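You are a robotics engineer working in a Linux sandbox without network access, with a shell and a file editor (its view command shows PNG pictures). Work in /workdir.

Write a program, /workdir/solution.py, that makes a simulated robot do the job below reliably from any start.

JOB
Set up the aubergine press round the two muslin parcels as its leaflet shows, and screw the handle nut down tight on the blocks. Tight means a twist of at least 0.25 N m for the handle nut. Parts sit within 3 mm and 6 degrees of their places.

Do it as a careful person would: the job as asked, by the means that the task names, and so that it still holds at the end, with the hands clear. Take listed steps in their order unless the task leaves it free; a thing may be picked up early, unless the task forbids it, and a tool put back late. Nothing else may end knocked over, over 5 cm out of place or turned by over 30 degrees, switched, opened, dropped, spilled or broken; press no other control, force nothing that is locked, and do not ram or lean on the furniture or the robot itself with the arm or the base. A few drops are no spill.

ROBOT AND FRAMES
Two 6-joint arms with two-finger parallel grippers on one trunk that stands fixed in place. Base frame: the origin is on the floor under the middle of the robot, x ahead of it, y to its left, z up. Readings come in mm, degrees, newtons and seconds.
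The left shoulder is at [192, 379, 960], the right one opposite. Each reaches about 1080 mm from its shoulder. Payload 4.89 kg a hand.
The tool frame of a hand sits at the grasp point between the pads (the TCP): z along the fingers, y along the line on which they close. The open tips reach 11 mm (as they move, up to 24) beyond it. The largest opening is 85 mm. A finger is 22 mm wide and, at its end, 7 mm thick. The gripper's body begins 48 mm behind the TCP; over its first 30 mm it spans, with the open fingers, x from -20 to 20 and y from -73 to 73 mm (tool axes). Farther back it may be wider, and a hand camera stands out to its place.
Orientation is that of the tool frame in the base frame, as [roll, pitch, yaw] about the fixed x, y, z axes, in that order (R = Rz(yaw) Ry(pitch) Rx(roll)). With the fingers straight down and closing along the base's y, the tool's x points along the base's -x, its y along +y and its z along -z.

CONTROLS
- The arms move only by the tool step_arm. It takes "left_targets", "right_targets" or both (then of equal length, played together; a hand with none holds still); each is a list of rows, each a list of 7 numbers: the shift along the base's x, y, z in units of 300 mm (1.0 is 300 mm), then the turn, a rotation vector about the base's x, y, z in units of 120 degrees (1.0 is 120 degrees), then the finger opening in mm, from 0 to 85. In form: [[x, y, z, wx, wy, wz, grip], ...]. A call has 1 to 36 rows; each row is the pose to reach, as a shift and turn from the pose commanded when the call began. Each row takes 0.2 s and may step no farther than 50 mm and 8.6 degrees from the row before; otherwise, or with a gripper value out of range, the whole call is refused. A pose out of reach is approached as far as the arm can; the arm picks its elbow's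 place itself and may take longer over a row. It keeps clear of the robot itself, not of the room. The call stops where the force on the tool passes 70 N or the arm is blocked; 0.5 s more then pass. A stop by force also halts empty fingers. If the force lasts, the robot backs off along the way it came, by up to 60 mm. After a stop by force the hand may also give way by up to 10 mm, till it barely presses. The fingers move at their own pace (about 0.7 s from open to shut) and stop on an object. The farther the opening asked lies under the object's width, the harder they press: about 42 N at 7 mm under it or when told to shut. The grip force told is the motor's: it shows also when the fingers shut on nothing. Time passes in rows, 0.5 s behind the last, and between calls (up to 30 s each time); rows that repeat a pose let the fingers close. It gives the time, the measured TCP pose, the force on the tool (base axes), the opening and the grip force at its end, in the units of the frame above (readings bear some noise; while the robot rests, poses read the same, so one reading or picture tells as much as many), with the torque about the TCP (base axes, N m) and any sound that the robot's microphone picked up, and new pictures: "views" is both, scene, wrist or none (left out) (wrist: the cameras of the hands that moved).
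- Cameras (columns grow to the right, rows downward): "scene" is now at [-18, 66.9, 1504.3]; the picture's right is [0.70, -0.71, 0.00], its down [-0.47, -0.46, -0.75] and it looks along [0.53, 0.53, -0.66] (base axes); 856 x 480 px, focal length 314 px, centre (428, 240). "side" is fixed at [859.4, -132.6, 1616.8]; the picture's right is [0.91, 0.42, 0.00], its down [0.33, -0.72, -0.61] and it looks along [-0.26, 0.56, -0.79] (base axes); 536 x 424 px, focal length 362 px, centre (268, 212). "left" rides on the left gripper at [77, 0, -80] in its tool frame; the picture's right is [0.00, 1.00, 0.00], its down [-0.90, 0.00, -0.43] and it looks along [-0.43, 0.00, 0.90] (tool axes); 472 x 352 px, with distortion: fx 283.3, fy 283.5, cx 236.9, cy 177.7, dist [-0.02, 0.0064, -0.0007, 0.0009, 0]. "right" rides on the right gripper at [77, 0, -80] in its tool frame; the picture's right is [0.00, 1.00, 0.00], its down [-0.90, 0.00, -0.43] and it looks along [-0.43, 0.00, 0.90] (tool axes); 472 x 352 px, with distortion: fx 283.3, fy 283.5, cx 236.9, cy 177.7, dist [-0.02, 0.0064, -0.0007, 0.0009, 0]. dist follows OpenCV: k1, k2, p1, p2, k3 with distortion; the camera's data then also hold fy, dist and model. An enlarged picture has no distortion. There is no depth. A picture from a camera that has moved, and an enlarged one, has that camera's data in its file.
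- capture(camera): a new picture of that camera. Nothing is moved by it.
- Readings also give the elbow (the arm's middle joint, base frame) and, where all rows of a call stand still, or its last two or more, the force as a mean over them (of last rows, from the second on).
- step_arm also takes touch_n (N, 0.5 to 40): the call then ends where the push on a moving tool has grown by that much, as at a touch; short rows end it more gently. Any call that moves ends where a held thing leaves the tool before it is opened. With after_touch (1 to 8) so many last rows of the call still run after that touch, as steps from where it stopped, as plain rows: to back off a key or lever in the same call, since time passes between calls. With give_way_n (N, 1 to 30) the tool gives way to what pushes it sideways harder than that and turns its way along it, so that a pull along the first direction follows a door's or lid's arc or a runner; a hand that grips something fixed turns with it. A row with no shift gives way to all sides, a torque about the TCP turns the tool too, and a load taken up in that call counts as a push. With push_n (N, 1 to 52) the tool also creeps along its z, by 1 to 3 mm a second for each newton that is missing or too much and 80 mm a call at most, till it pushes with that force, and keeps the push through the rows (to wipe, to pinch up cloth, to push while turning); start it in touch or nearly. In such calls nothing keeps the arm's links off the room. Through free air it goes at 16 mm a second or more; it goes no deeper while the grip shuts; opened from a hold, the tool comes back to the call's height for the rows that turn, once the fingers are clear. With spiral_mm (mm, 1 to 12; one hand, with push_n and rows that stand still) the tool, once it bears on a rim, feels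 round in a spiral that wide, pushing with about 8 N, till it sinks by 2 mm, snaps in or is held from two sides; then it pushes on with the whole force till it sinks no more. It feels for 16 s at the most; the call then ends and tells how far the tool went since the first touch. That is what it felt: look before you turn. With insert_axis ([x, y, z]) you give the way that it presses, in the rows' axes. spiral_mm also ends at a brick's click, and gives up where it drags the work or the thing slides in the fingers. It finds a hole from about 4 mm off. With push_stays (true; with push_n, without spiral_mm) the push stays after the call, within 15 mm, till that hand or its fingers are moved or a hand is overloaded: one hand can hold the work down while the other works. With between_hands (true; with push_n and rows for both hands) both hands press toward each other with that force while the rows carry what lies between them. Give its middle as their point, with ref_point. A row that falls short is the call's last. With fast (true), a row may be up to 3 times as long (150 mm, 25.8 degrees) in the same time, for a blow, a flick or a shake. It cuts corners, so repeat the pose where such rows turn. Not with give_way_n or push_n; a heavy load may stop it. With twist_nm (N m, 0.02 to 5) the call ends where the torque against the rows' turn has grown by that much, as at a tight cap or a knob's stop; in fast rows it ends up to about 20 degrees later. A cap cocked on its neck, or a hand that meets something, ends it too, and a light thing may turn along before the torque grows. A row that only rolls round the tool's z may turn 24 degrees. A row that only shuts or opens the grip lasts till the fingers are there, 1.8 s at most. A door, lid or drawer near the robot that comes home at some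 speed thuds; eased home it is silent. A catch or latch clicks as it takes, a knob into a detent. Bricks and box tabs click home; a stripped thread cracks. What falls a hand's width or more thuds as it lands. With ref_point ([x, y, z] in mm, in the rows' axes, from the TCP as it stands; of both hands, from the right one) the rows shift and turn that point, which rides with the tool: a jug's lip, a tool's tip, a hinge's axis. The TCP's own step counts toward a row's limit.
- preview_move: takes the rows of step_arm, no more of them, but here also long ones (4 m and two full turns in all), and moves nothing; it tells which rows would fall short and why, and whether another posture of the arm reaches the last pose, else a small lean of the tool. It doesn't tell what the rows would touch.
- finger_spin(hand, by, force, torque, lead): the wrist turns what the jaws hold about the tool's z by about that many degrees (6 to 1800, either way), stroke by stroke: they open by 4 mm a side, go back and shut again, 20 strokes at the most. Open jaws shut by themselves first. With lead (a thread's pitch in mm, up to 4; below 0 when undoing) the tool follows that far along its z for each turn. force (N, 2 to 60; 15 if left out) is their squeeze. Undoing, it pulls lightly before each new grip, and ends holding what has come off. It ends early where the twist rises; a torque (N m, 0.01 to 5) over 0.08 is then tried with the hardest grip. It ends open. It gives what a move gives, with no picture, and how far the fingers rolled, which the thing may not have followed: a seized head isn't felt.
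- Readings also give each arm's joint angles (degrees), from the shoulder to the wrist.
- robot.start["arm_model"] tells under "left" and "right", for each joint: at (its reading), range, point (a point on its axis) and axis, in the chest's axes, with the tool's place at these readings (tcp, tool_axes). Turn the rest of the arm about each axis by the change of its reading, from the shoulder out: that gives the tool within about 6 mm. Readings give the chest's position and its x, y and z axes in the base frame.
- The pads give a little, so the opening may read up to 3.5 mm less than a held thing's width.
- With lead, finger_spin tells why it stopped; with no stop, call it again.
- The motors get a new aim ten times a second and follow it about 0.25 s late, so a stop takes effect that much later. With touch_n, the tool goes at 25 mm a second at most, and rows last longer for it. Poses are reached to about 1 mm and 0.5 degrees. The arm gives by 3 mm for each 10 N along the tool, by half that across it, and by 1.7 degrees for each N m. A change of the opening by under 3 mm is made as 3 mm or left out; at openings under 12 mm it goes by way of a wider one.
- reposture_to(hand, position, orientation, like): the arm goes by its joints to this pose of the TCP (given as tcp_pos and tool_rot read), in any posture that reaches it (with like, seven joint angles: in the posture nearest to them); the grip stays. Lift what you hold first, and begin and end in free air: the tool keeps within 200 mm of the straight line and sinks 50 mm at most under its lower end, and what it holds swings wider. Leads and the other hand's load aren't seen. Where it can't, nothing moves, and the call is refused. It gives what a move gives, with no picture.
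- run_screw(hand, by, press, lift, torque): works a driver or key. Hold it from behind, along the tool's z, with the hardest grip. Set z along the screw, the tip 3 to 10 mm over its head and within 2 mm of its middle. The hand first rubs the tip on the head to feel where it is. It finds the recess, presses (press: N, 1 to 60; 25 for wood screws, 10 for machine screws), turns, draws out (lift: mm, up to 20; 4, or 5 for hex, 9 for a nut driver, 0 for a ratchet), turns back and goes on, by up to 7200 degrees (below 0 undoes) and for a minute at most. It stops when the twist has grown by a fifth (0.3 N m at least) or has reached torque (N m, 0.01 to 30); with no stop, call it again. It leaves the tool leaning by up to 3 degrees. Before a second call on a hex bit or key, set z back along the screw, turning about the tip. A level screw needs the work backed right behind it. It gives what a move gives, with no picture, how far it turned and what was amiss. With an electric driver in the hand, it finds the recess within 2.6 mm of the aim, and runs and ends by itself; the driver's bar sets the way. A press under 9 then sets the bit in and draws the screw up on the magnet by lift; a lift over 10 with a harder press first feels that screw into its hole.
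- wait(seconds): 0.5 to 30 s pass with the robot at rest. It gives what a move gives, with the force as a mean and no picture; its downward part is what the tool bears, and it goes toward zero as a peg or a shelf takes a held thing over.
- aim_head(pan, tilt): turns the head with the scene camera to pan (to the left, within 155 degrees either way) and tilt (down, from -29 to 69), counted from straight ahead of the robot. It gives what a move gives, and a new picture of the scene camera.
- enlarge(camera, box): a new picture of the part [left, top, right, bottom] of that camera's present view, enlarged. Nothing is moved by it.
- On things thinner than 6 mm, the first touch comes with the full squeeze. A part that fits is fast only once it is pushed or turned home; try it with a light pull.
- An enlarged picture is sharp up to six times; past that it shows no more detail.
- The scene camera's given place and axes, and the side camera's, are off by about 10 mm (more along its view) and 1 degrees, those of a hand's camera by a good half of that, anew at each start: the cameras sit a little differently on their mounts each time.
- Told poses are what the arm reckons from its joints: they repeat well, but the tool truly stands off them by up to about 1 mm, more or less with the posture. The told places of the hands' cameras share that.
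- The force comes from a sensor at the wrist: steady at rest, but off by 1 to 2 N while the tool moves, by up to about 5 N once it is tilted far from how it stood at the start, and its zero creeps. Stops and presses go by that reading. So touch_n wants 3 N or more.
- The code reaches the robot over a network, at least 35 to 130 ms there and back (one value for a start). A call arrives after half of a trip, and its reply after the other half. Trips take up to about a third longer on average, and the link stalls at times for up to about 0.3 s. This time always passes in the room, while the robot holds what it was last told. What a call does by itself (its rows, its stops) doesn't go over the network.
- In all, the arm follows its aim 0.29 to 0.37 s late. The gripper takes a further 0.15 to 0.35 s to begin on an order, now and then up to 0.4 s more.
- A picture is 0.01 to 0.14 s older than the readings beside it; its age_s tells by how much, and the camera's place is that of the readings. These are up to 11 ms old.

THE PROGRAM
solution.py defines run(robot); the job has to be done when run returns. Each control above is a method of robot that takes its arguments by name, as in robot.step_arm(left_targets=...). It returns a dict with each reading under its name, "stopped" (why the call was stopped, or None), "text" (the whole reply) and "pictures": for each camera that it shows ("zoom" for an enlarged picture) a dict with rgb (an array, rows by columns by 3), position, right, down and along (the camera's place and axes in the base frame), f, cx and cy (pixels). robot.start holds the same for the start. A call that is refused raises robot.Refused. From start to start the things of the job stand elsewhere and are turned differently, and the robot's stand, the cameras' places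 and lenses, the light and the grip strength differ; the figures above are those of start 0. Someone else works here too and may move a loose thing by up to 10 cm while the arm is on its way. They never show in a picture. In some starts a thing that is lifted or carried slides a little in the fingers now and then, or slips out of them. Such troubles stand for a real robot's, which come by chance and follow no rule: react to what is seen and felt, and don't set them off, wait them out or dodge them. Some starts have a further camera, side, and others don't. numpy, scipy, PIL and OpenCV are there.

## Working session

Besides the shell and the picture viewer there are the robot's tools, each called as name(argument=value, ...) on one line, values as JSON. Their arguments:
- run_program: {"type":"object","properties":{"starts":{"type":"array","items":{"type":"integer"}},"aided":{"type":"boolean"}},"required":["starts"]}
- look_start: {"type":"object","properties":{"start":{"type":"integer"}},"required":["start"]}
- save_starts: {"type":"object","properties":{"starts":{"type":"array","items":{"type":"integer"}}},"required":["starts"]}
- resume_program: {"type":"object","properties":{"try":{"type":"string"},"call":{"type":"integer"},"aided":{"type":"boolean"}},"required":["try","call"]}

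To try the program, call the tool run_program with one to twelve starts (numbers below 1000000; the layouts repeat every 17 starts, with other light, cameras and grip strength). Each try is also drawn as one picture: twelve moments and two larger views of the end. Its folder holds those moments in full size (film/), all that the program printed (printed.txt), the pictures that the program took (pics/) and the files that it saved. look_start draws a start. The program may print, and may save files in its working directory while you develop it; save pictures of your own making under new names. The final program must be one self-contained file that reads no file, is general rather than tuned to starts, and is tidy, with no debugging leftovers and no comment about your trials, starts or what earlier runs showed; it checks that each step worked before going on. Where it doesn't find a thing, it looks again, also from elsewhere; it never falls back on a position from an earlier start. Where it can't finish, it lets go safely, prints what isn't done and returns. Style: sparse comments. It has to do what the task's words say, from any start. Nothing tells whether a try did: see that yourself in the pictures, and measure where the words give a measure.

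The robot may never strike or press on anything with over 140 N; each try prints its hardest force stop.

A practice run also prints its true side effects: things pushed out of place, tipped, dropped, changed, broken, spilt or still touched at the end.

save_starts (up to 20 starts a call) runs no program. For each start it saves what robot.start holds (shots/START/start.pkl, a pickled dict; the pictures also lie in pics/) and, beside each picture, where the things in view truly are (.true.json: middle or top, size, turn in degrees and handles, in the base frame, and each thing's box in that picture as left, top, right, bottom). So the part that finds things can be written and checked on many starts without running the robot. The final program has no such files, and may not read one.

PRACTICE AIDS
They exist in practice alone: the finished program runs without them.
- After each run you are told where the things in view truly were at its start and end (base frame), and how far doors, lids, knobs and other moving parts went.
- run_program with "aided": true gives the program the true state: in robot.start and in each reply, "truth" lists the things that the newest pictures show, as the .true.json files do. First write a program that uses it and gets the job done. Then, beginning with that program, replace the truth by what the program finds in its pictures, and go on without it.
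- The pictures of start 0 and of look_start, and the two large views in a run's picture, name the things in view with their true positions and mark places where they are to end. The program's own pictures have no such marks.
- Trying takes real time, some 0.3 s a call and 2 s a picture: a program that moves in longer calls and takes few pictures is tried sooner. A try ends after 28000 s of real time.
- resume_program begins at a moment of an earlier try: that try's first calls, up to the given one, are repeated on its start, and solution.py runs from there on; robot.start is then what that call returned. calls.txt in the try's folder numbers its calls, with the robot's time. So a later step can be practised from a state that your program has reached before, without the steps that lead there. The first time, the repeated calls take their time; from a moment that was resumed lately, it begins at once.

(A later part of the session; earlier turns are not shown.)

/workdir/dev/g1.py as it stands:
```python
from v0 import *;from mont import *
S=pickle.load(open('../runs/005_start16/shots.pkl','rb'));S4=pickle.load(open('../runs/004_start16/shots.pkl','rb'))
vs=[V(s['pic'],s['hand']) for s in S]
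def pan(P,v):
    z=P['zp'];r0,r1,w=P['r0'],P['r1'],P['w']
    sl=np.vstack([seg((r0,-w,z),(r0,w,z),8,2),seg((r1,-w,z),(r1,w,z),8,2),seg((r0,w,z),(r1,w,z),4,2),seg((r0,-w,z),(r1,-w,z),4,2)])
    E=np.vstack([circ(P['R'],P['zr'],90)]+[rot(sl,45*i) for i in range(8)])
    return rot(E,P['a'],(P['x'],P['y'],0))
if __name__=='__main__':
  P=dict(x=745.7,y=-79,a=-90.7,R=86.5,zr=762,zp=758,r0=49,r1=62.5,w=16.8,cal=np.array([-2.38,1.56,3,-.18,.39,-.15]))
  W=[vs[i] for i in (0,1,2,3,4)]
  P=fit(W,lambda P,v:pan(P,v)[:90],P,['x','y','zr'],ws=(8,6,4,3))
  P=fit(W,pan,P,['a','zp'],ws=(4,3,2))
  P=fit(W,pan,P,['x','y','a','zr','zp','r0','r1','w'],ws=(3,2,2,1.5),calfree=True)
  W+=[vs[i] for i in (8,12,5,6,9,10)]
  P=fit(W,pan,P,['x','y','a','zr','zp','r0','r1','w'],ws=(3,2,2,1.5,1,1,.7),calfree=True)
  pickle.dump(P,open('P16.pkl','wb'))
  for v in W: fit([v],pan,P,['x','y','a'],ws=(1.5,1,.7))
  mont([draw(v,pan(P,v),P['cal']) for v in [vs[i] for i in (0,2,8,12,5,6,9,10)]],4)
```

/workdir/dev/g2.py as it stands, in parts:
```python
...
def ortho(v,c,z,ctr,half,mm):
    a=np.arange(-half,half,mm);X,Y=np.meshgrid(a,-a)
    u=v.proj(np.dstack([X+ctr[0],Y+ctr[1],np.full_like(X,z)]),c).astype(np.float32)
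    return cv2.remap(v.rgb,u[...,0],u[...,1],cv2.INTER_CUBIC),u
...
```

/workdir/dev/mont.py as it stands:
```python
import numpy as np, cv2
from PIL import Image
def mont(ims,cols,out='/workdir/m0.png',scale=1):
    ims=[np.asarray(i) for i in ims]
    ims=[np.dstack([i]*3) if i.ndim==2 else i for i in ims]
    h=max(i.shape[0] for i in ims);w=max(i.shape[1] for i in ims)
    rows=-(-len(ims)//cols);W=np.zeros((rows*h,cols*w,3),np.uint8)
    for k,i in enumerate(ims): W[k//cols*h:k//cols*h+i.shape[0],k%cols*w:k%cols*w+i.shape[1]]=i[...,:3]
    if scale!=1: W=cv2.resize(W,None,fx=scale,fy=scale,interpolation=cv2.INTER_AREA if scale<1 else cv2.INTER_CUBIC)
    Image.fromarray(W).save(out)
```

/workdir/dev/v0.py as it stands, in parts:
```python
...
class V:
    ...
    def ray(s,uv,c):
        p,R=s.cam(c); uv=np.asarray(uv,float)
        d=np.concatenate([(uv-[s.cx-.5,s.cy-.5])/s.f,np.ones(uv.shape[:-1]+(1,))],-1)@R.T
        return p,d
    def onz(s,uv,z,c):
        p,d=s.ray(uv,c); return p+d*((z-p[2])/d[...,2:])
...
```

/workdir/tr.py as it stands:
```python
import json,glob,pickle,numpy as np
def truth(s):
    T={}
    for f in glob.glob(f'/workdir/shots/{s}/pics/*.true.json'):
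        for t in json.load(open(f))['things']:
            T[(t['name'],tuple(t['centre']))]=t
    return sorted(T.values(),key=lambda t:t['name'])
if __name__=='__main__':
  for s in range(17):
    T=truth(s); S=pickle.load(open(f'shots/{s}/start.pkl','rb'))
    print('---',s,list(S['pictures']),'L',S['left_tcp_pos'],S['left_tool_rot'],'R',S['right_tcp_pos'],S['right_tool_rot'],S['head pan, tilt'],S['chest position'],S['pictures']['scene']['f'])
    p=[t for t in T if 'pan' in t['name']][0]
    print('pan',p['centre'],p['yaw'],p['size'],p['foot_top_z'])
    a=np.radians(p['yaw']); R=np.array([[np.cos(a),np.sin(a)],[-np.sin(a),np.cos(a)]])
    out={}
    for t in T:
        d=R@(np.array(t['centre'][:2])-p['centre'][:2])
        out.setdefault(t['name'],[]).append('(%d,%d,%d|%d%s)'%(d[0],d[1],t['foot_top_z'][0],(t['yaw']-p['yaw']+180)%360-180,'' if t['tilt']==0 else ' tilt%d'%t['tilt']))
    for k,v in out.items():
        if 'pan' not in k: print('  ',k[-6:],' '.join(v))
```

View /workdir/m0.png

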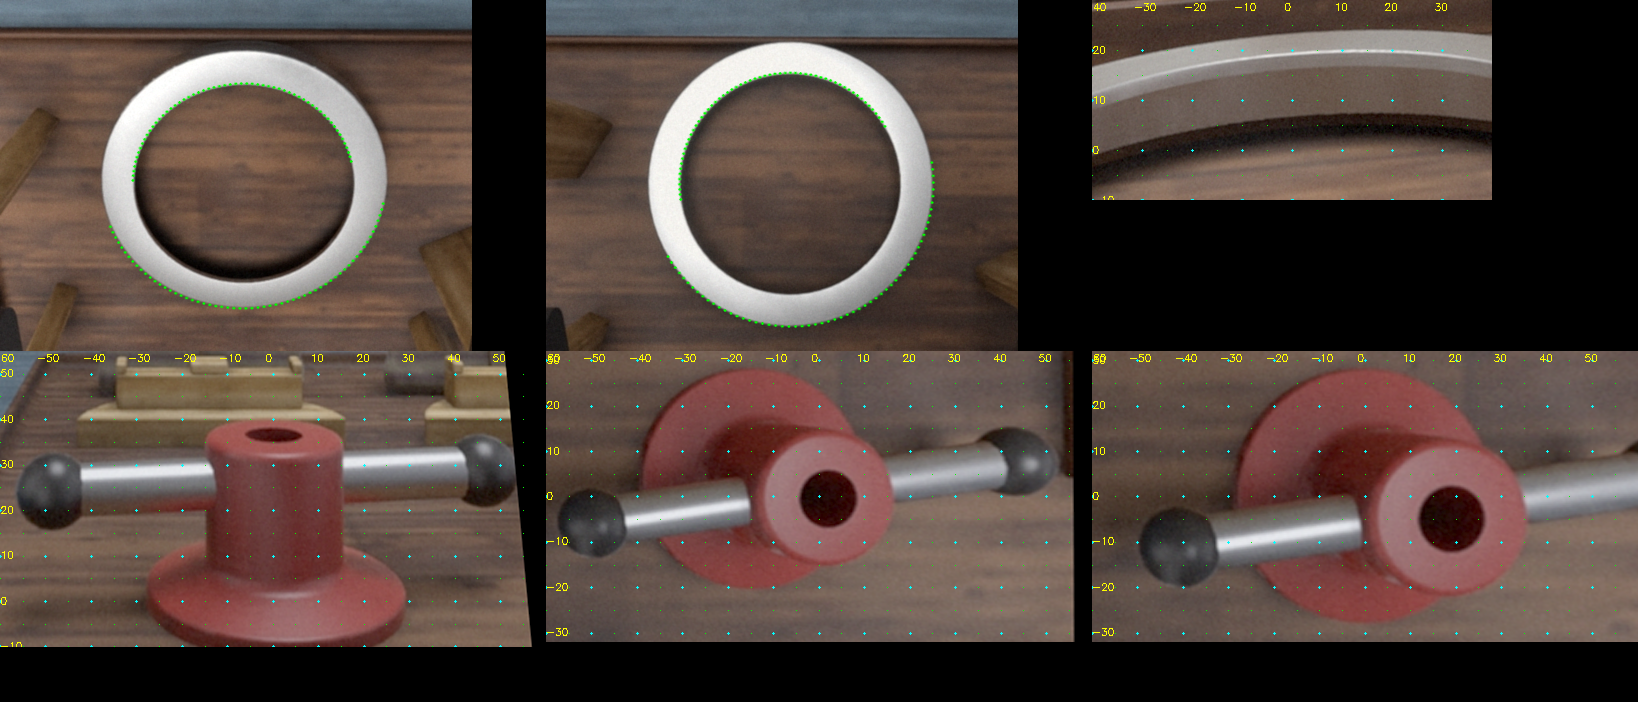

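View /workdir/m1.png

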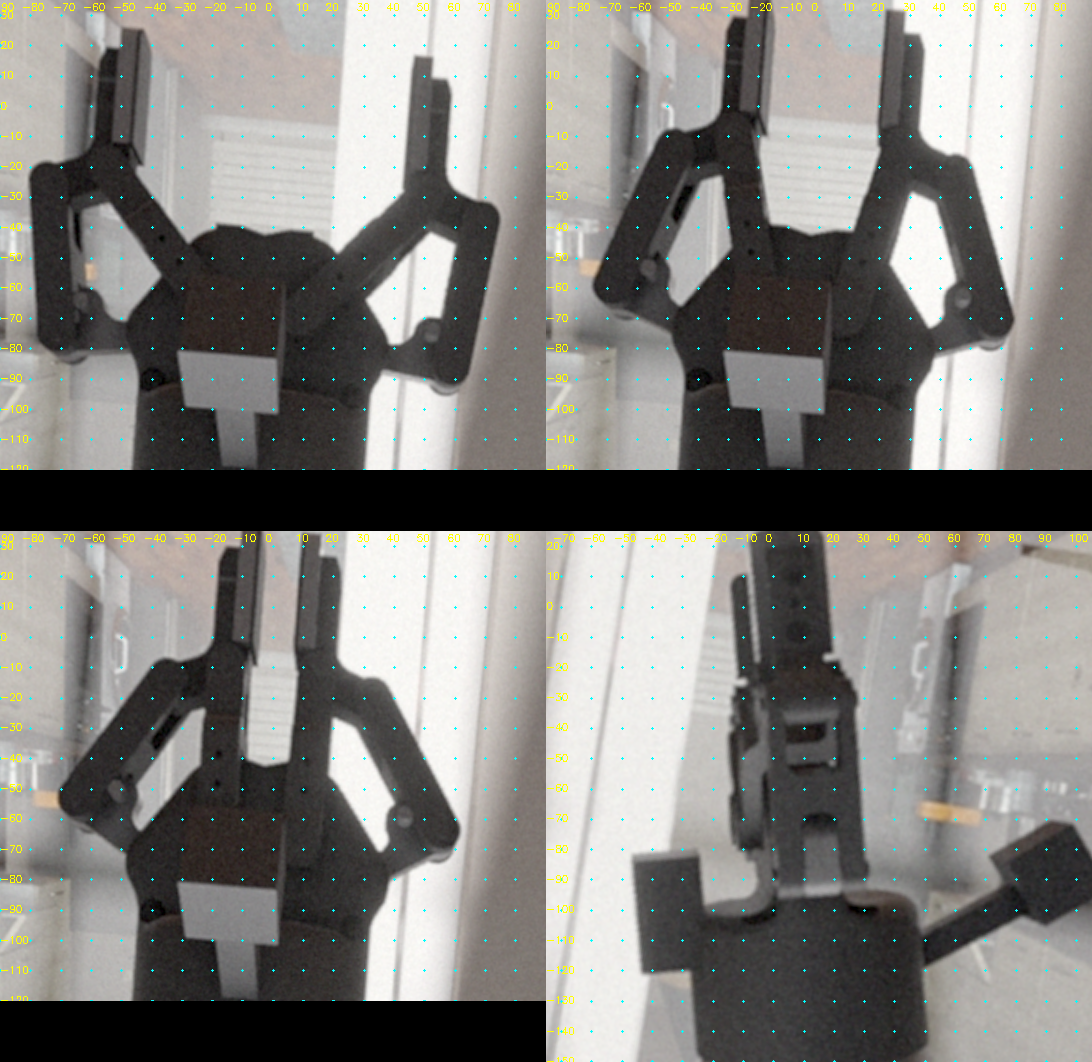

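```bash
cd /workdir/dev; cat > g7.py <<'E'
from g1 import *
from g2 import ortho
import sys;sys.path.insert(0,'..')
from tr import truth
z=np.zeros(6)
S0=pickle.load(open('../shots/6/start.pkl','rb'))
v=V(S0['pictures']['scene'],0)
def px(u,w): # from zoom 1 of run 003
    import json;j=json.load(open('../runs/003_start6/pics/001_zoom.json'))
    return [(u-j['cx'])/j['f']*v.f+v.cx,(w-j['cy'])/j['f']*v.f+v.cy]
a=v.onz(px(197,456),742,z);b=v.onz(px(722,428),742,z);print(a,b,np.linalg.norm(a-b))
e=(b-a)/np.linalg.norm(a-b)
for q,base in((px(156,62),a),(px(709,38),b)):
    p,d=v.ray(q,z);t=((base-p)@e)/(d@e);print(p+t*d,p+t*d-base)
ims=[]
for s in (0,2,3,7,8,9,12,14):
    S0=pickle.load(open(f'../shots/{s}/start.pkl','rb'));v=V(S0['pictures']['scene'],0)
    c=[t for t in truth(s) if 'pan' in t['name']][0]['centre']
    ims.append(ortho(v,z,742,c,520,2.4)[0])
mont(ims,4)
E
python3 g7.py
```

```text
[975.06 221.36 742.  ] [ 975.42 -196.44  742.  ] 417.8015094826276
[1121.75  221.49  999.14] [146.69   0.13 257.14]
[1142.36 -196.3   992.7 ] [166.93   0.15 250.7 ]
```

View /workdir/m0.png

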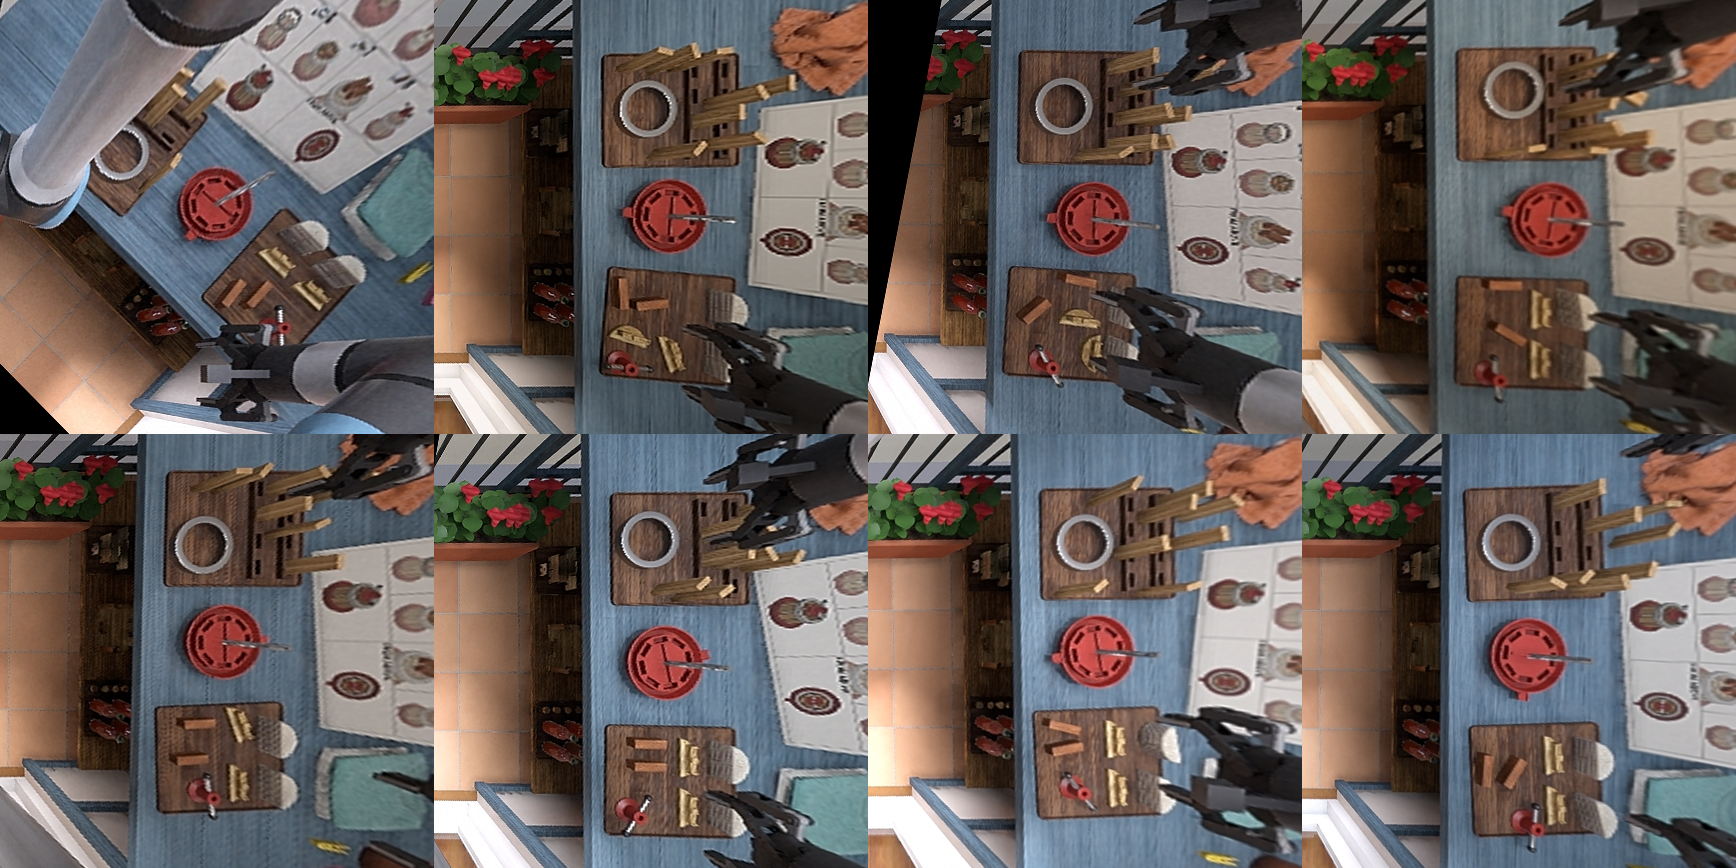

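```bash
mkdir -p /workdir/src && cd /workdir/src && cat > a_shapes.py <<'E'
"""Sets up the aubergine press in the leaflet's order and tightens its handle nut.

Lengths are in mm, angles in degrees, poses are 4x4 matrices in the base frame.
"""
from collections import namedtuple
from functools import lru_cache
from itertools import combinations, product

import cv2
import numpy as np
from numpy.linalg import inv, norm
from scipy.optimize import least_squares
from scipy.spatial import ConvexHull
from scipy.spatial.transform import Rotation

TABLE, TRAY = 740.0, 745.0
HANDS = ("left", "right")
UP = np.array([0.0, 0.0, 1.0])


class Trouble(Exception):
    """A step went wrong; it may be tried again."""


# ---------------------------------------------------------------- poses

def shift(x=0.0, y=0.0, z=0.0):
    pose = np.eye(4)
    pose[:3, 3] = x, y, z
    return pose


def turn(x=0.0, y=0.0, z=0.0):
    pose = np.eye(4)
    pose[:3, :3] = Rotation.from_rotvec([x, y, z], degrees=True).as_matrix()
    return pose


def at(x, y, z, yaw=0.0):
    return shift(x, y, z) @ turn(z=yaw)


def twist(six):
    return shift(*six[:3]) @ turn(*six[3:])


def untwist(pose):
    return np.r_[pose[:3, 3], Rotation.from_matrix(pose[:3, :3]).as_rotvec(degrees=True)]


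def apply(pose, points):
    return np.asarray(points, float) @ pose[:3, :3].T + pose[:3, 3]


def raised(pose, height):
    return shift(z=height) @ pose


def wrap(angle, period=360.0):
    return (angle + period / 2) % period - period / 2


def heading(vector):
    return np.degrees(np.arctan2(vector[1], vector[0]))


def lean(pose):
    return np.degrees(np.arccos(min(1.0, abs(pose[2, 2]))))


DOWN = turn(y=180)


# ---------------------------------------------------------------- shapes

def line(a, b, faces=(UP, UP), smooth=False, step=3.0):
    """Edge samples; a row holds point, tangent, both face normals and a flag for rounded edges."""
    a, b = np.array(a, float), np.array(b, float)
    count = int(np.clip(round(norm(b - a) / step), 1, 24))
    points = a + np.outer((np.arange(count) + 0.5) / count, b - a)
    return np.c_[points, np.tile(np.r_[(b - a) / norm(b - a), faces[0], faces[1], smooth], (count, 1))]


def arc(radius, count=24, start=0.0, end=360.0):
    angles = np.radians(np.linspace(start, end, count, endpoint=end - start < 360))
    return radius * np.c_[np.cos(angles), np.sin(angles)]


def rectangle(x0, x1, y0, y1):
    return np.array([(x0, y0), (x1, y0), (x1, y1), (x0, y1)], float)


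def outline(corners, z):
    return np.vstack([line((*a, z), (*b, z)) for a, b in zip(corners, np.roll(corners, -1, 0))])


def circle(radius, z):
    count = int(np.clip(2 * radius, 16, 96))
    return outline(arc(radius / np.cos(np.pi / count), count), z)


def prism(corners, z0, z1):
    return np.array([(x, y, z) for x, y in corners for z in (z0, z1)])


def box(x0, x1, y0, y1, z0, z1):
    return prism(rectangle(x0, x1, y0, y1), z0, z1)


def segment(radius, flat, trim=0.0):
    """A disc's part beyond y = flat, with its two tips cut off by trim."""
    start = np.degrees(np.arcsin(flat / radius)) + trim
    corners = arc(radius, 17, start, 180 - start)
    return np.vstack([corners, [(x, flat) for x in corners[[-1, 0], 0]]]) if trim else corners


def moved_edges(pose, edges):
    vectors = edges[:, 3:12].reshape(-1, 3, 3) @ pose[:3, :3].T
    return np.c_[apply(pose, edges[:, :3]), vectors.reshape(-1, 9), edges[:, 12]]


def convex(points):
    """Face planes and edge samples of the points' convex hull."""
    hull = ConvexHull(points)
    edges = []
    for i, neighbours in enumerate(hull.neighbors):
        for k, j in enumerate(neighbours):
            faces = hull.equations[[i, j], :3]
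            if j > i and faces[0] @ faces[1] < 0.9999:
                a, b = points[np.delete(hull.simplices[i], k)]
                edges.append(line(a, b, faces, faces[0] @ faces[1] > 0.75))
    return np.unique(hull.equations.round(4) + 0.0, axis=0), np.vstack(edges)


class Shape:
    """A union of convex pieces, with the edges that a camera can find on it."""

    def __init__(self, name, pieces, edges=None, marks=()):
        planes, own = zip(*map(convex, pieces))
        self.name = name
        self.planes = np.vstack(planes)
        self.first = np.cumsum([0] + [len(p) for p in planes[:-1]])
        self.corners = np.vstack(pieces)
        self.points = np.vstack([self.corners] + [e[:, :3] for e in own])
        self.edges = np.vstack([*(own if edges is None else edges), *marks])
        self.middle = (self.corners.min(0) + self.corners.max(0)) / 2
        self.radius = norm(self.corners - self.middle, axis=1).max()

    def distance(self, points):
        heights = points @ self.planes[:, :3].T + self.planes[:, 3]
        return np.maximum.reduceat(heights, self.first, axis=1).min(1)

    def hides(self, points, eye):
        near = points @ self.planes[:, :3].T + self.planes[:, 3] + 0.25
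        rate = self.planes[:, :3] @ eye + self.planes[:, 3] + 0.25 - near + 1e-9
        cross = -near / rate
        enter = np.maximum.reduceat(np.where(rate < 0, cross, 0), self.first, axis=1)
        leave = np.minimum.reduceat(np.where(rate > 0, cross, 1), self.first, axis=1)
        return (np.maximum(enter, 0) < np.minimum(leave, 1)).any(1)


class Body:
    def __init__(self, shape, pose):
        self.shape, self.pose = shape, pose

    @property
    def middle(self):
        return apply(self.pose, self.shape.middle)

    @property
    def heights(self):
        z = apply(self.pose, self.shape.corners)[:, 2]
        return z.min(), z.max()

    def distance(self, points):
        return self.shape.distance(apply(inv(self.pose), points))

    def gap(self, other, limit=30.0):
        """A lower bound of the distance between two bodies, at most limit."""
        gap = limit
        if norm(self.middle - other.middle) < self.shape.radius + other.shape.radius + limit:
            for a, b in ((self, other), (other, self)):
                points = apply(inv(a.pose) @ b.pose, b.shape.points)
                low, high = a.shape.corners.min(0) - limit, a.shape.corners.max(0) + limit
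                points = points[((points > low) & (points < high)).all(1)]
                if len(points):
                    gap = min(gap, a.shape.distance(points).min())
        return gap


# Heights over the pan's foot, and the radii of the slots and of the blocks' seats.
SLOT_FLOOR, PLATFORM, SPINDLE_TOP = 11.5, 25.5, 146.0
SLOT_RADIUS, SEAT_OFFSET, PITCH = 54.25, 17.6, 3.0


def pan_shape():
    spindle = prism(arc(5.9), PLATFORM, SPINDLE_TOP - 1)
    slot = np.vstack([outline(rectangle(47.6, 60.9, -16.7, 16.7), PLATFORM),
                      line((64.3, -16.7, PLATFORM), (64.3, 16.7, PLATFORM)),
                      line((64.3, 16.7, PLATFORM), (57.3, 33.7, PLATFORM))])
    rod = convex(spindle)[1]
    edges = [moved_edges(turn(z=a), slot) for a in range(0, 360, 45)]
    edges += [circle(86.3, 26.8), rod[(rod[:, 12] > 0) & (rod[:, 2] > 40)]]
    edges += [line((-45, y, PLATFORM + 7), (45, y, PLATFORM + 7)) for y in (-2.9, 2.9)]
    return Shape("pan", [prism(arc(86.5), 0, PLATFORM), box(-45, 45, -3, 3, PLATFORM, PLATFORM + 7),
                         spindle, box(-11, 11, -103, -86, 16, PLATFORM)], edges)


def hoop_shape():
    pieces = [prism(np.vstack([arc(52, 2, a, a + 22.5), arc(67, 3, a, a + 22.5)]), 0, 19)
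              for a in np.arange(0, 360, 22.5)]
    return Shape("hoop", pieces, [circle(67, 19), circle(52, 19)])


def nut_shape():
    ball = np.vstack([prism(arc(7.5 * np.cos(a), 12), -7.5 * np.sin(a), 7.5 * np.sin(a)) for a in (0.3, 0.8, 1.3)])
    bar = apply(shift(z=26) @ turn(y=90), prism(arc(5, 16), -43, 43))
    flange = np.vstack([prism(arc(28, 32), 0, 3), prism(arc(14, 32), 0, 8)])
    hub = prism(arc(14, 32), 0, 36.5)
    return Shape("handle nut", [hub, flange, bar, ball + (48, 0, 26), ball + (-48, 0, 26)], marks=[circle(6.1, 36.5)])


PAN, HOOP, NUT = pan_shape(), hoop_shape(), nut_shape()
STAVE = Shape("stave", [box(-16, 16, -6, 6, 0, 100)])
BLOCK = Shape("block", [box(-10, 10, -36, 36, 0, 24)])
PARCEL = Shape("parcel", [prism(segment(43.7, 7.7), 0, 52)], [convex(prism(segment(43.2, 8.3, 6), 1, 51))[1]])
BOARD = Shape("half board", [prism(segment(45.6, 7.6), 0, 9.5), box(-32, 32, 18.6, 30.6, 9.5, 22)]
              + [box(a, b, 18.6, 30.6, 22, 26) for a, b in ((-32, -29), (-6.2, 6.2), (29, 32))])
LEAFLET = Shape("leaflet", [np.array([(x, y, z) for x in (-215, 215) for y, z in ((0, 0), (150, 262), (190, 0))], float)])


def tip_reach(opening):
    """How far the fingertips stand beyond the TCP."""
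    return 11 + 0.925 * (np.sqrt(57.15 ** 2 - (opening / 2 - 4.9) ** 2) - 43.05)


@lru_cache(maxsize=None)
def gripper(opening):
    half, tip = opening / 2, tip_reach(opening)
    knee = 68 + 0.06 * opening
    links = [(11, rectangle(half, half + 6.7, tip - 37.5, tip)),
             (8, rectangle(half + 6.5, half + 12.5, tip - 40, tip - 6)),
             (13.5, np.array([(1.5, -38), (13, -38), (30, -46), (33, -52), (24, -58), (1.5, -48)]) + (half, tip)),
             (15, [(half + 33, tip - 50), (half + 20, tip - 56), (38, -95), (knee, -68 - opening / 4), (knee, -100)]),
             (19.5, [(half + 2, tip - 41), (half + 14, tip - 41), (half + 14, tip - 49), (7, -77), (19, -77)])]
    pieces = [np.array([(x, side * y, z) for x in (-width, width) for y, z in corners], float)
              for side in (-1, 1) for width, corners in links]
    pieces += [box(-20, 20, -40, 40, -98, -48), prism(arc(44, 8), -200, -95),
               box(-60, -36, -20, 20, -122, -78), box(60, 104, -18, 18, -113, -70)]
    shape = Shape("gripper", pieces)
    shape.fingers = Shape("fingers", pieces[:11])
    return shape
E
cat > b_vision.py <<'E'


# ---------------------------------------------------------------- pictures

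CAMERA = shift(77, 0, -80) @ turn(y=-25.5) @ turn(z=90)
HAND_PICTURE, HAND_FOCAL = np.array([472, 352]), 283.0


def camera_pose(picture):
    axes = np.array([picture["right"], picture["down"], picture["along"]]).T
    pose = shift(*picture["position"])
    pose[:3, :3] = Rotation.from_matrix(axes).as_matrix()
    return pose


def sample(image, pixels):
    flat = pixels.reshape(-1, pixels.shape[-2], 2).astype(np.float32)
    values = cv2.remap(image, flat, None, cv2.INTER_LINEAR, borderMode=cv2.BORDER_REPLICATE)
    return values.reshape(pixels.shape[:-1] + image.shape[2:])


class View:
    """A picture with its camera; mount is how far the camera sits off its told place."""

    def __init__(self, picture, mount=np.eye(4), opening=None):
        rgb = picture["rgb"]
        self.f, self.centre = picture["f"], np.array([picture["cx"], picture["cy"]]) - 0.5
        if "dist" in picture:
            ideal = np.array([[self.f, 0, self.centre[0]], [0, self.f, self.centre[1]], [0, 0, 1]])
            lens = ideal.copy()
            lens[1, 1] = picture["fy"]
            rgb = cv2.undistort(rgb, lens, np.array(picture["dist"], float), None, ideal)
        self.rgb = cv2.GaussianBlur(rgb.astype(np.float32), (0, 0), 0.7)
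        self.tone = 100 * np.sqrt(self.rgb / 255)
        self.size = np.array(rgb.shape[1::-1])
        self.told = camera_pose(picture)
        self.pose = self.told @ mount
        self.tool = self.told @ inv(CAMERA)
        self.screens = [] if opening is None else [Body(gripper(round(opening)).fingers, self.tool)]

    def project(self, points):
        local = apply(inv(self.pose), points)
        depth = np.maximum(local[..., 2], 1.0)
        return local[..., :2] / depth[..., None] * self.f + self.centre, depth

    def shows(self, points, bodies=()):
        pixels, _ = self.project(points)
        seen = ((pixels > 4) & (pixels < self.size - 5)).all(1)
        eye = self.pose[:3, 3]
        for body in [*bodies, *self.screens]:
            rays = points - eye
            off = norm(np.cross(rays, body.middle - eye), axis=1) / norm(rays, axis=1)
            close = seen & (off < body.shape.radius)
            if close.any():
                local = inv(body.pose)
                seen[close] = ~body.shape.hides(apply(local, points[close]), apply(local, eye))
        return seen


def find_edges(view, body, others, window):
    """Looks across each visible edge of the body for the picture's edge.

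    Gives the offsets in mm, their derivatives by the body's twist, and the contrasts.
    """
    edges = moved_edges(body.pose, body.shape.edges)
    eye = view.pose[:3, 3]
    sight = eye - edges[:, :3]
    a, b = (edges[:, 6:9] * sight).sum(1) > 0, (edges[:, 9:12] * sight).sum(1) > 0
    across = np.cross(sight, edges[:, 3:6])
    keep = np.where(edges[:, 12] > 0, a != b, a | b) & (norm(across, axis=1) > 0.2 * norm(sight, axis=1))
    keep[keep] = view.shows(edges[keep, :3], [body, *others])
    if not keep.any():
        return np.zeros(0), np.zeros((0, 6)), np.zeros(0)
    points, across = edges[keep, :3], across[keep] / norm(across[keep], axis=1)[:, None]
    pixels, depth = view.project(points)
    along = view.project(points + edges[keep, 3:6])[0] - pixels
    along /= norm(along, axis=1)[:, None]
    normal = along[:, ::-1] * (-1, 1)
    scale = ((view.project(points + across)[0] - pixels) * normal).sum(1)
    reach = max(1.5, window * view.f / np.median(depth))
    steps = np.arange(-np.ceil(reach) - 1, np.ceil(reach) + 1.1, 0.5)
    comb = pixels[:, None] + steps[None, :, None] * normal[:, None]
    profile = sum(sample(view.tone, comb + k * along[:, None]) for k in (-2, 0, 2)) / 3
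    slope = norm(profile[:, 2:] - profile[:, :-2], axis=2)
    left, middle, right = slope[:, :-2], slope[:, 1:-1], slope[:, 2:]
    merit = ((middle > left) & (middle >= right)) * np.sqrt(middle) * np.exp(-(steps[2:-2] / reach) ** 2)
    best = np.arange(len(points)), merit.argmax(1)
    fine = (left - right)[best] / np.minimum((left - 2 * middle + right)[best], -1e-6)
    offsets = (steps[2:-2][best[1]] + 0.25 * np.clip(fine, -1, 1)) / scale
    local = across @ body.pose[:3, :3]
    jacobian = np.c_[local, np.radians(np.cross(body.shape.edges[keep, :3], local))]
    return offsets, jacobian, middle[best] * (merit[best] > 0)


def normal_equations(view, body, others, window):
    offsets, jacobian, contrast = find_edges(view, body, others, window)
    weights = np.clip(contrast / 4, 0, 1) ** 2 / (1 + (2.5 * offsets / window) ** 2) ** 2
    return jacobian.T * weights @ jacobian, jacobian.T * weights @ offsets


def on_level(body, spread=20.0, yaw=20.0, height=0.02):
    """How far a body may be off when it rests on a level surface, as a matrix of twists."""
    return np.kron(np.eye(2), body.pose[:3, :3].T) @ np.diag([spread, spread, height, 0.002, 0.002, yaw])


def fit(body, views, freedom, others=(), windows=(3, 2, 1.5, 1, 1)):
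    """Moves the body, within its freedom, until its edges lie on those in the views."""
    start, x = body.pose, np.zeros(freedom.shape[1])
    for window in np.repeat(windows, 2):
        matrix, vector = map(sum, zip(*(normal_equations(v, body, others, window) for v in views)))
        x += np.linalg.solve(freedom.T @ matrix @ freedom + np.eye(len(x)), freedom.T @ vector - x)
        body.pose = start @ twist(freedom @ x)


def support(body, views, others=()):
    """The share of the body's visible edges that the views bear out."""
    hits = total = 0
    for view in views:
        offsets, _, contrast = find_edges(view, body, others, 2.5)
        slack = max(0.7, 0.7 * norm(body.middle - view.pose[:3, 3]) / view.f)
        hits += (np.clip(contrast / 3, 0, 1) * (abs(offsets) < slack)).sum()
        total += len(offsets)
    return hits / max(total, 30)


def ground(centre, half, step, z):
    axis = np.arange(-half, half + step / 2, step)
    x, y = np.meshgrid(axis + centre[0], axis + centre[1])
    return np.dstack([x, y, np.full_like(x, z)])


def colours(view, points):
    """Hue, saturation and value at the points' places in the view; all zero outside it."""
    pixels, _ = view.project(points)
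    hsv = cv2.cvtColor(sample(view.rgb, pixels).reshape(-1, 1, 3) / 255, cv2.COLOR_RGB2HSV)
    inside = ((pixels >= 0) & (pixels <= view.size - 1)).all(-1)
    hue, saturation, value = np.moveaxis(hsv.reshape(points.shape) * inside[..., None], -1, 0)
    return wrap(hue), saturation, value


def is_red(view, points):
    hue, saturation, _ = colours(view, points)
    return (abs(hue + 5) < 15) & (saturation > 0.22)


def spot_pan(view, centre, half):
    """The middle of the best red disc of the pan's size, or None."""
    step = max(1.5, half / 250)
    grid = ground(centre, half, step, TABLE + PLATFORM)
    radius = norm(ground((0, 0), 110, step, 0), axis=2)
    disc, ring = radius < 86, (radius > 88) & (radius < 110)
    kernel = (disc / disc.sum() - ring / ring.sum()).astype(np.float32)
    score = cv2.filter2D(is_red(view, grid).astype(np.float32), -1, kernel, borderType=cv2.BORDER_CONSTANT)
    return grid.reshape(-1, 3)[score.argmax(), :2] if score.max() > 0.5 else None


def spot_leaflet(view, pan):
    """The leaflet: a pale sheet that stands behind the pan and leans back from the blue table."""
    def sheet(across, up):
        return [(x, 0.53 * s, 0.85 * s) for x in across for s in up]
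    inner = sheet(np.linspace(-200, 200, 11), (10, 25)) + sheet((-200, -185, 185, 200), (50, 80, 110))
    outer = [(x, y, 0) for x in np.linspace(-200, 200, 11) for y in (-10, -25)] + sheet((-220, -235, 220, 235), (20, 50, 80))
    signs = np.r_[np.ones(len(inner)), -np.ones(len(outer))] / len(inner)
    best, found = 0.4, None
    for yaw in heading(pan) - 90 + np.arange(-42, 43, 3):
        frame = at(*pan, TABLE, yaw)
        places = apply(frame, ground((0, 260), 160, 6, 0).reshape(-1, 3))
        _, saturation, value = colours(view, places[:, None] + apply(turn(z=yaw), inner + outer))
        score = ((saturation < 0.16) & (value > 0.3)) @ signs
        if score.max() > best:
            best, found = score.max(), Body(LEAFLET, at(*places[score.argmax()], yaw))
    return found


def spout_yaw(pan, views):
    """The pan's yaw among the eight that its slots allow: the one with red at the spout's place."""
    spout = box(-6, 6, -99, -92, 22, 23)
    poses = [pan.pose @ turn(z=a) for a in range(0, 360, 45)]
    red = [sum(is_red(v, apply(p, spout)).mean() for v in views) for p in poses]
    return poses[int(np.argmax(red))]


def pan_in_view(view, near, others=()):
    """The pan as this one view has it, found from scratch, or None."""
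    centre = spot_pan(view, near, 170)
    if centre is None:
        return None
    tries = [Body(PAN, at(*centre, TABLE, yaw)) for yaw in range(0, 45, 5)]
    for pan in tries:
        fit(pan, [view], on_level(pan, 5, 3, 8), others, (4, 2))
    pan = max(tries, key=lambda p: support(p, [view], others))
    pan.pose = spout_yaw(pan, [view])
    return pan


def calibrate(views, near):
    """The hand camera's mount and the pan, from several views of the pan; None if they disagree."""
    found = []
    for view in views:
        pan = pan_in_view(view, near)
        if pan is not None:
            fit(pan, [view], np.diag([5, 5, 8, 1, 1, 2]), windows=(3, 2, 1.5, 1, 0.8))
            if support(pan, [view]) > 0.5:
                found.append((view, pan))
    if len(found) < 4:
        return None
    votes = [sum(abs(wrap(heading(p.pose[:, 0]) - heading(q.pose[:, 0]))) < 10 for _, q in found) for _, p in found]
    first = found[int(np.argmax(votes))][1].pose
    terms = []
    for view, pan in found:
        pan.pose = pan.pose @ turn(z=45 * round(wrap(heading(first[:, 0]) - heading(pan.pose[:, 0])) / 45))
        fit(pan, [view], np.diag([2, 2, 2, 0.5, 0.5, 1]), windows=(1, 0.8))
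        spread = inv(normal_equations(view, pan, (), 0.8)[0]) + np.diag([0.25, 0.25, 0.25, 0.08, 0.08, 0.08]) ** 2
        terms.append((view.told, inv(view.pose) @ pan.pose, np.linalg.cholesky(inv(spread)).T))

    def errors(x):
        pose = inv(at(x[6], x[7], TABLE, x[8]))
        return np.concatenate([w @ untwist(pose @ told @ twist(x[:6]) @ seen) for told, seen, w in terms]
                              + [x[:6] / [6, 6, 6, 0.6, 0.6, 0.6]])

    x = np.r_[np.zeros(6), first[:2, 3], heading(first[:, 0])]
    x = least_squares(errors, least_squares(errors, x).x, loss="cauchy", f_scale=2).x
    if np.median(abs(errors(x))) > 1.5:
        return None
    return twist(x[:6]), Body(PAN, at(x[6], x[7], TABLE, x[8]))
E
cat > ../dev/build.sh <<'E'
#!/bin/bash
# build.sh [extra test file]
cd /workdir; cat src/[a-y]_*.py > dev/sol.py; cat dev/sol.py $1 > solution.py
E
chmod +x ../dev/build.sh; ../dev/build.sh; cd ../dev; cat > dv.py <<'E'
import sys,pickle,time;sys.path.insert(0,'/workdir');sys.path.insert(0,'/workdir/dev')
from sol import *
from mont import mont
from tr import truth
np.set_printoptions(precision=2,suppress=True,linewidth=200)
def draw(v,bodies,k=1,col=(0,255,0),gam=1):
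    im=cv2.resize((255*(v.rgb/255)**gam).astype(np.uint8),None,fx=k,fy=k,interpolation=cv2.INTER_CUBIC)
    for b in bodies:
        e=moved_edges(b.pose,b.shape.edges);s=v.pose[:3,3]-e[:,:3]
        a,c=(e[:,6:9]*s).sum(1)>0,(e[:,9:12]*s).sum(1)>0
        e=e[np.where(e[:,12]>0,a!=c,a|c)]
        e=e[v.shows(e[:,:3],[o for o in bodies if o.shape is not LEAFLET])]
        for u in (v.project(e[:,:3])[0]+.5)*k-.5: cv2.circle(im,(int(u[0]*16),int(u[1]*16)),9,col,-1,cv2.LINE_AA,4)
    return im
def pl(b): return '%s(%.1f,%.1f,%.1f|%.1f lean %.1f)'%(b.shape.name,*b.middle,heading(b.pose[:,0]),lean(b.pose))
E
cat > t1.py <<'E'
from dv import *
ims=[]
for s in range(17):
    S=pickle.load(open(f'../shots/{s}/start.pkl','rb'));v=View(S['pictures']['scene'])
    t0=time.time();c=spot_pan(v,(750,0),750);l=spot_leaflet(v,c)
    t=[t for t in truth(s) if 'pan' in t['name']][0]
    print(s,c-apply(at(*t['centre'],t['yaw']),(0,8.5,0))[:2],l and (apply(inv(l.pose),[*c,740]),heading(l.pose[:,0])),time.time()-t0)
    im=draw(v,[l] if l else []);u=v.project(np.r_[c,800])[0].astype(int);ims.append(im[max(0,u[1]-150):u[1]+40,u[0]-140:u[0]+140])
mont(ims,6)
S=pickle.load(open('../runs/004_start16/shots.pkl','rb'))
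t0=time.time()
m,p=calibrate([View(S[i]['pic'],opening=85) for i in (1,3,5,7,9,11)],(740,-70));print(untwist(m),p.pose[:3,3],heading(p.pose[:,0]),time.time()-t0)
E
python3 t1.py
```

```text
0 [-32.35  11.39] (array([  28., -196.,    0.]), np.float64(-40.72109627343719)) 0.5254836082458496
1 [-22.49 -13.3 ] (array([  58., -214.,    0.]), np.float64(-93.79781740785126)) 0.5015289783477783
2 [9.55 4.89] (array([  52., -208.,    0.]), np.float64(-93.2519456003639)) 0.5056338310241699
3 [-14.5    1.15] (array([   4., -190.,    0.]), np.float64(-82.97812451559209)) 0.47896432876586914
4 [-11.44  -4.04] (array([  52., -136.,    0.]), np.float64(-89.8778695378843)) 0.5241034030914307
5 [25.58  7.82] (array([  70., -190.,    0.]), np.float64(-96.58049078334366)) 0.5268809795379639
6 [-21.5  12. ] (array([  10., -166.,    0.]), np.float64(-90.21299448171142)) 0.47998785972595215
7 [41.69 -2.23] (array([-140., -106.,    0.]), np.float64(-85.87690628664375)) 0.4825611114501953
8 [-2.51 24.3 ] (array([ -20., -232.,    0.]), np.float64(-84.68386410803413)) 0.5173025131225586
9 [ 19.34 -24.38] (array([ -62., -256.,    0.]), np.float64(-75.87793497895213)) 0.5068717002868652
10 [13.49  6.7 ] (array([  58., -172.,    0.]), np.float64(-93.74557964748281)) 0.5238702297210693
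11 [ 24.5  -23.85] (array([  22., -238.,    0.]), np.float64(-92.20259816176582)) 0.49154114723205566
12 [-5.4  -1.33] (array([  64., -244.,    0.]), np.float64(-97.55577532875363)) 0.5448427200317383
13 [-17.58   4.82] (array([  58., -172.,    0.]), np.float64(-97.4405475116139)) 0.47975850105285645
14 [ -2.18 -17.42] (array([ -26., -238.,    0.]), np.float64(-86.3977487764804)) 0.488964319229126
15 [-4.15 -2.5 ] (array([  70., -130.,    0.]), np.float64(-98.61168137789839)) 0.4618251323699951
16 [  4.5  -13.85] (array([  88., -244.,    0.]), np.float64(-100.06859511700316)) 0.5054454803466797
[-1.08  2.32  3.25  0.13  0.25  0.12] [746.43 -77.93 740.  ] -90.77309905983185 1.1275098323822021
```

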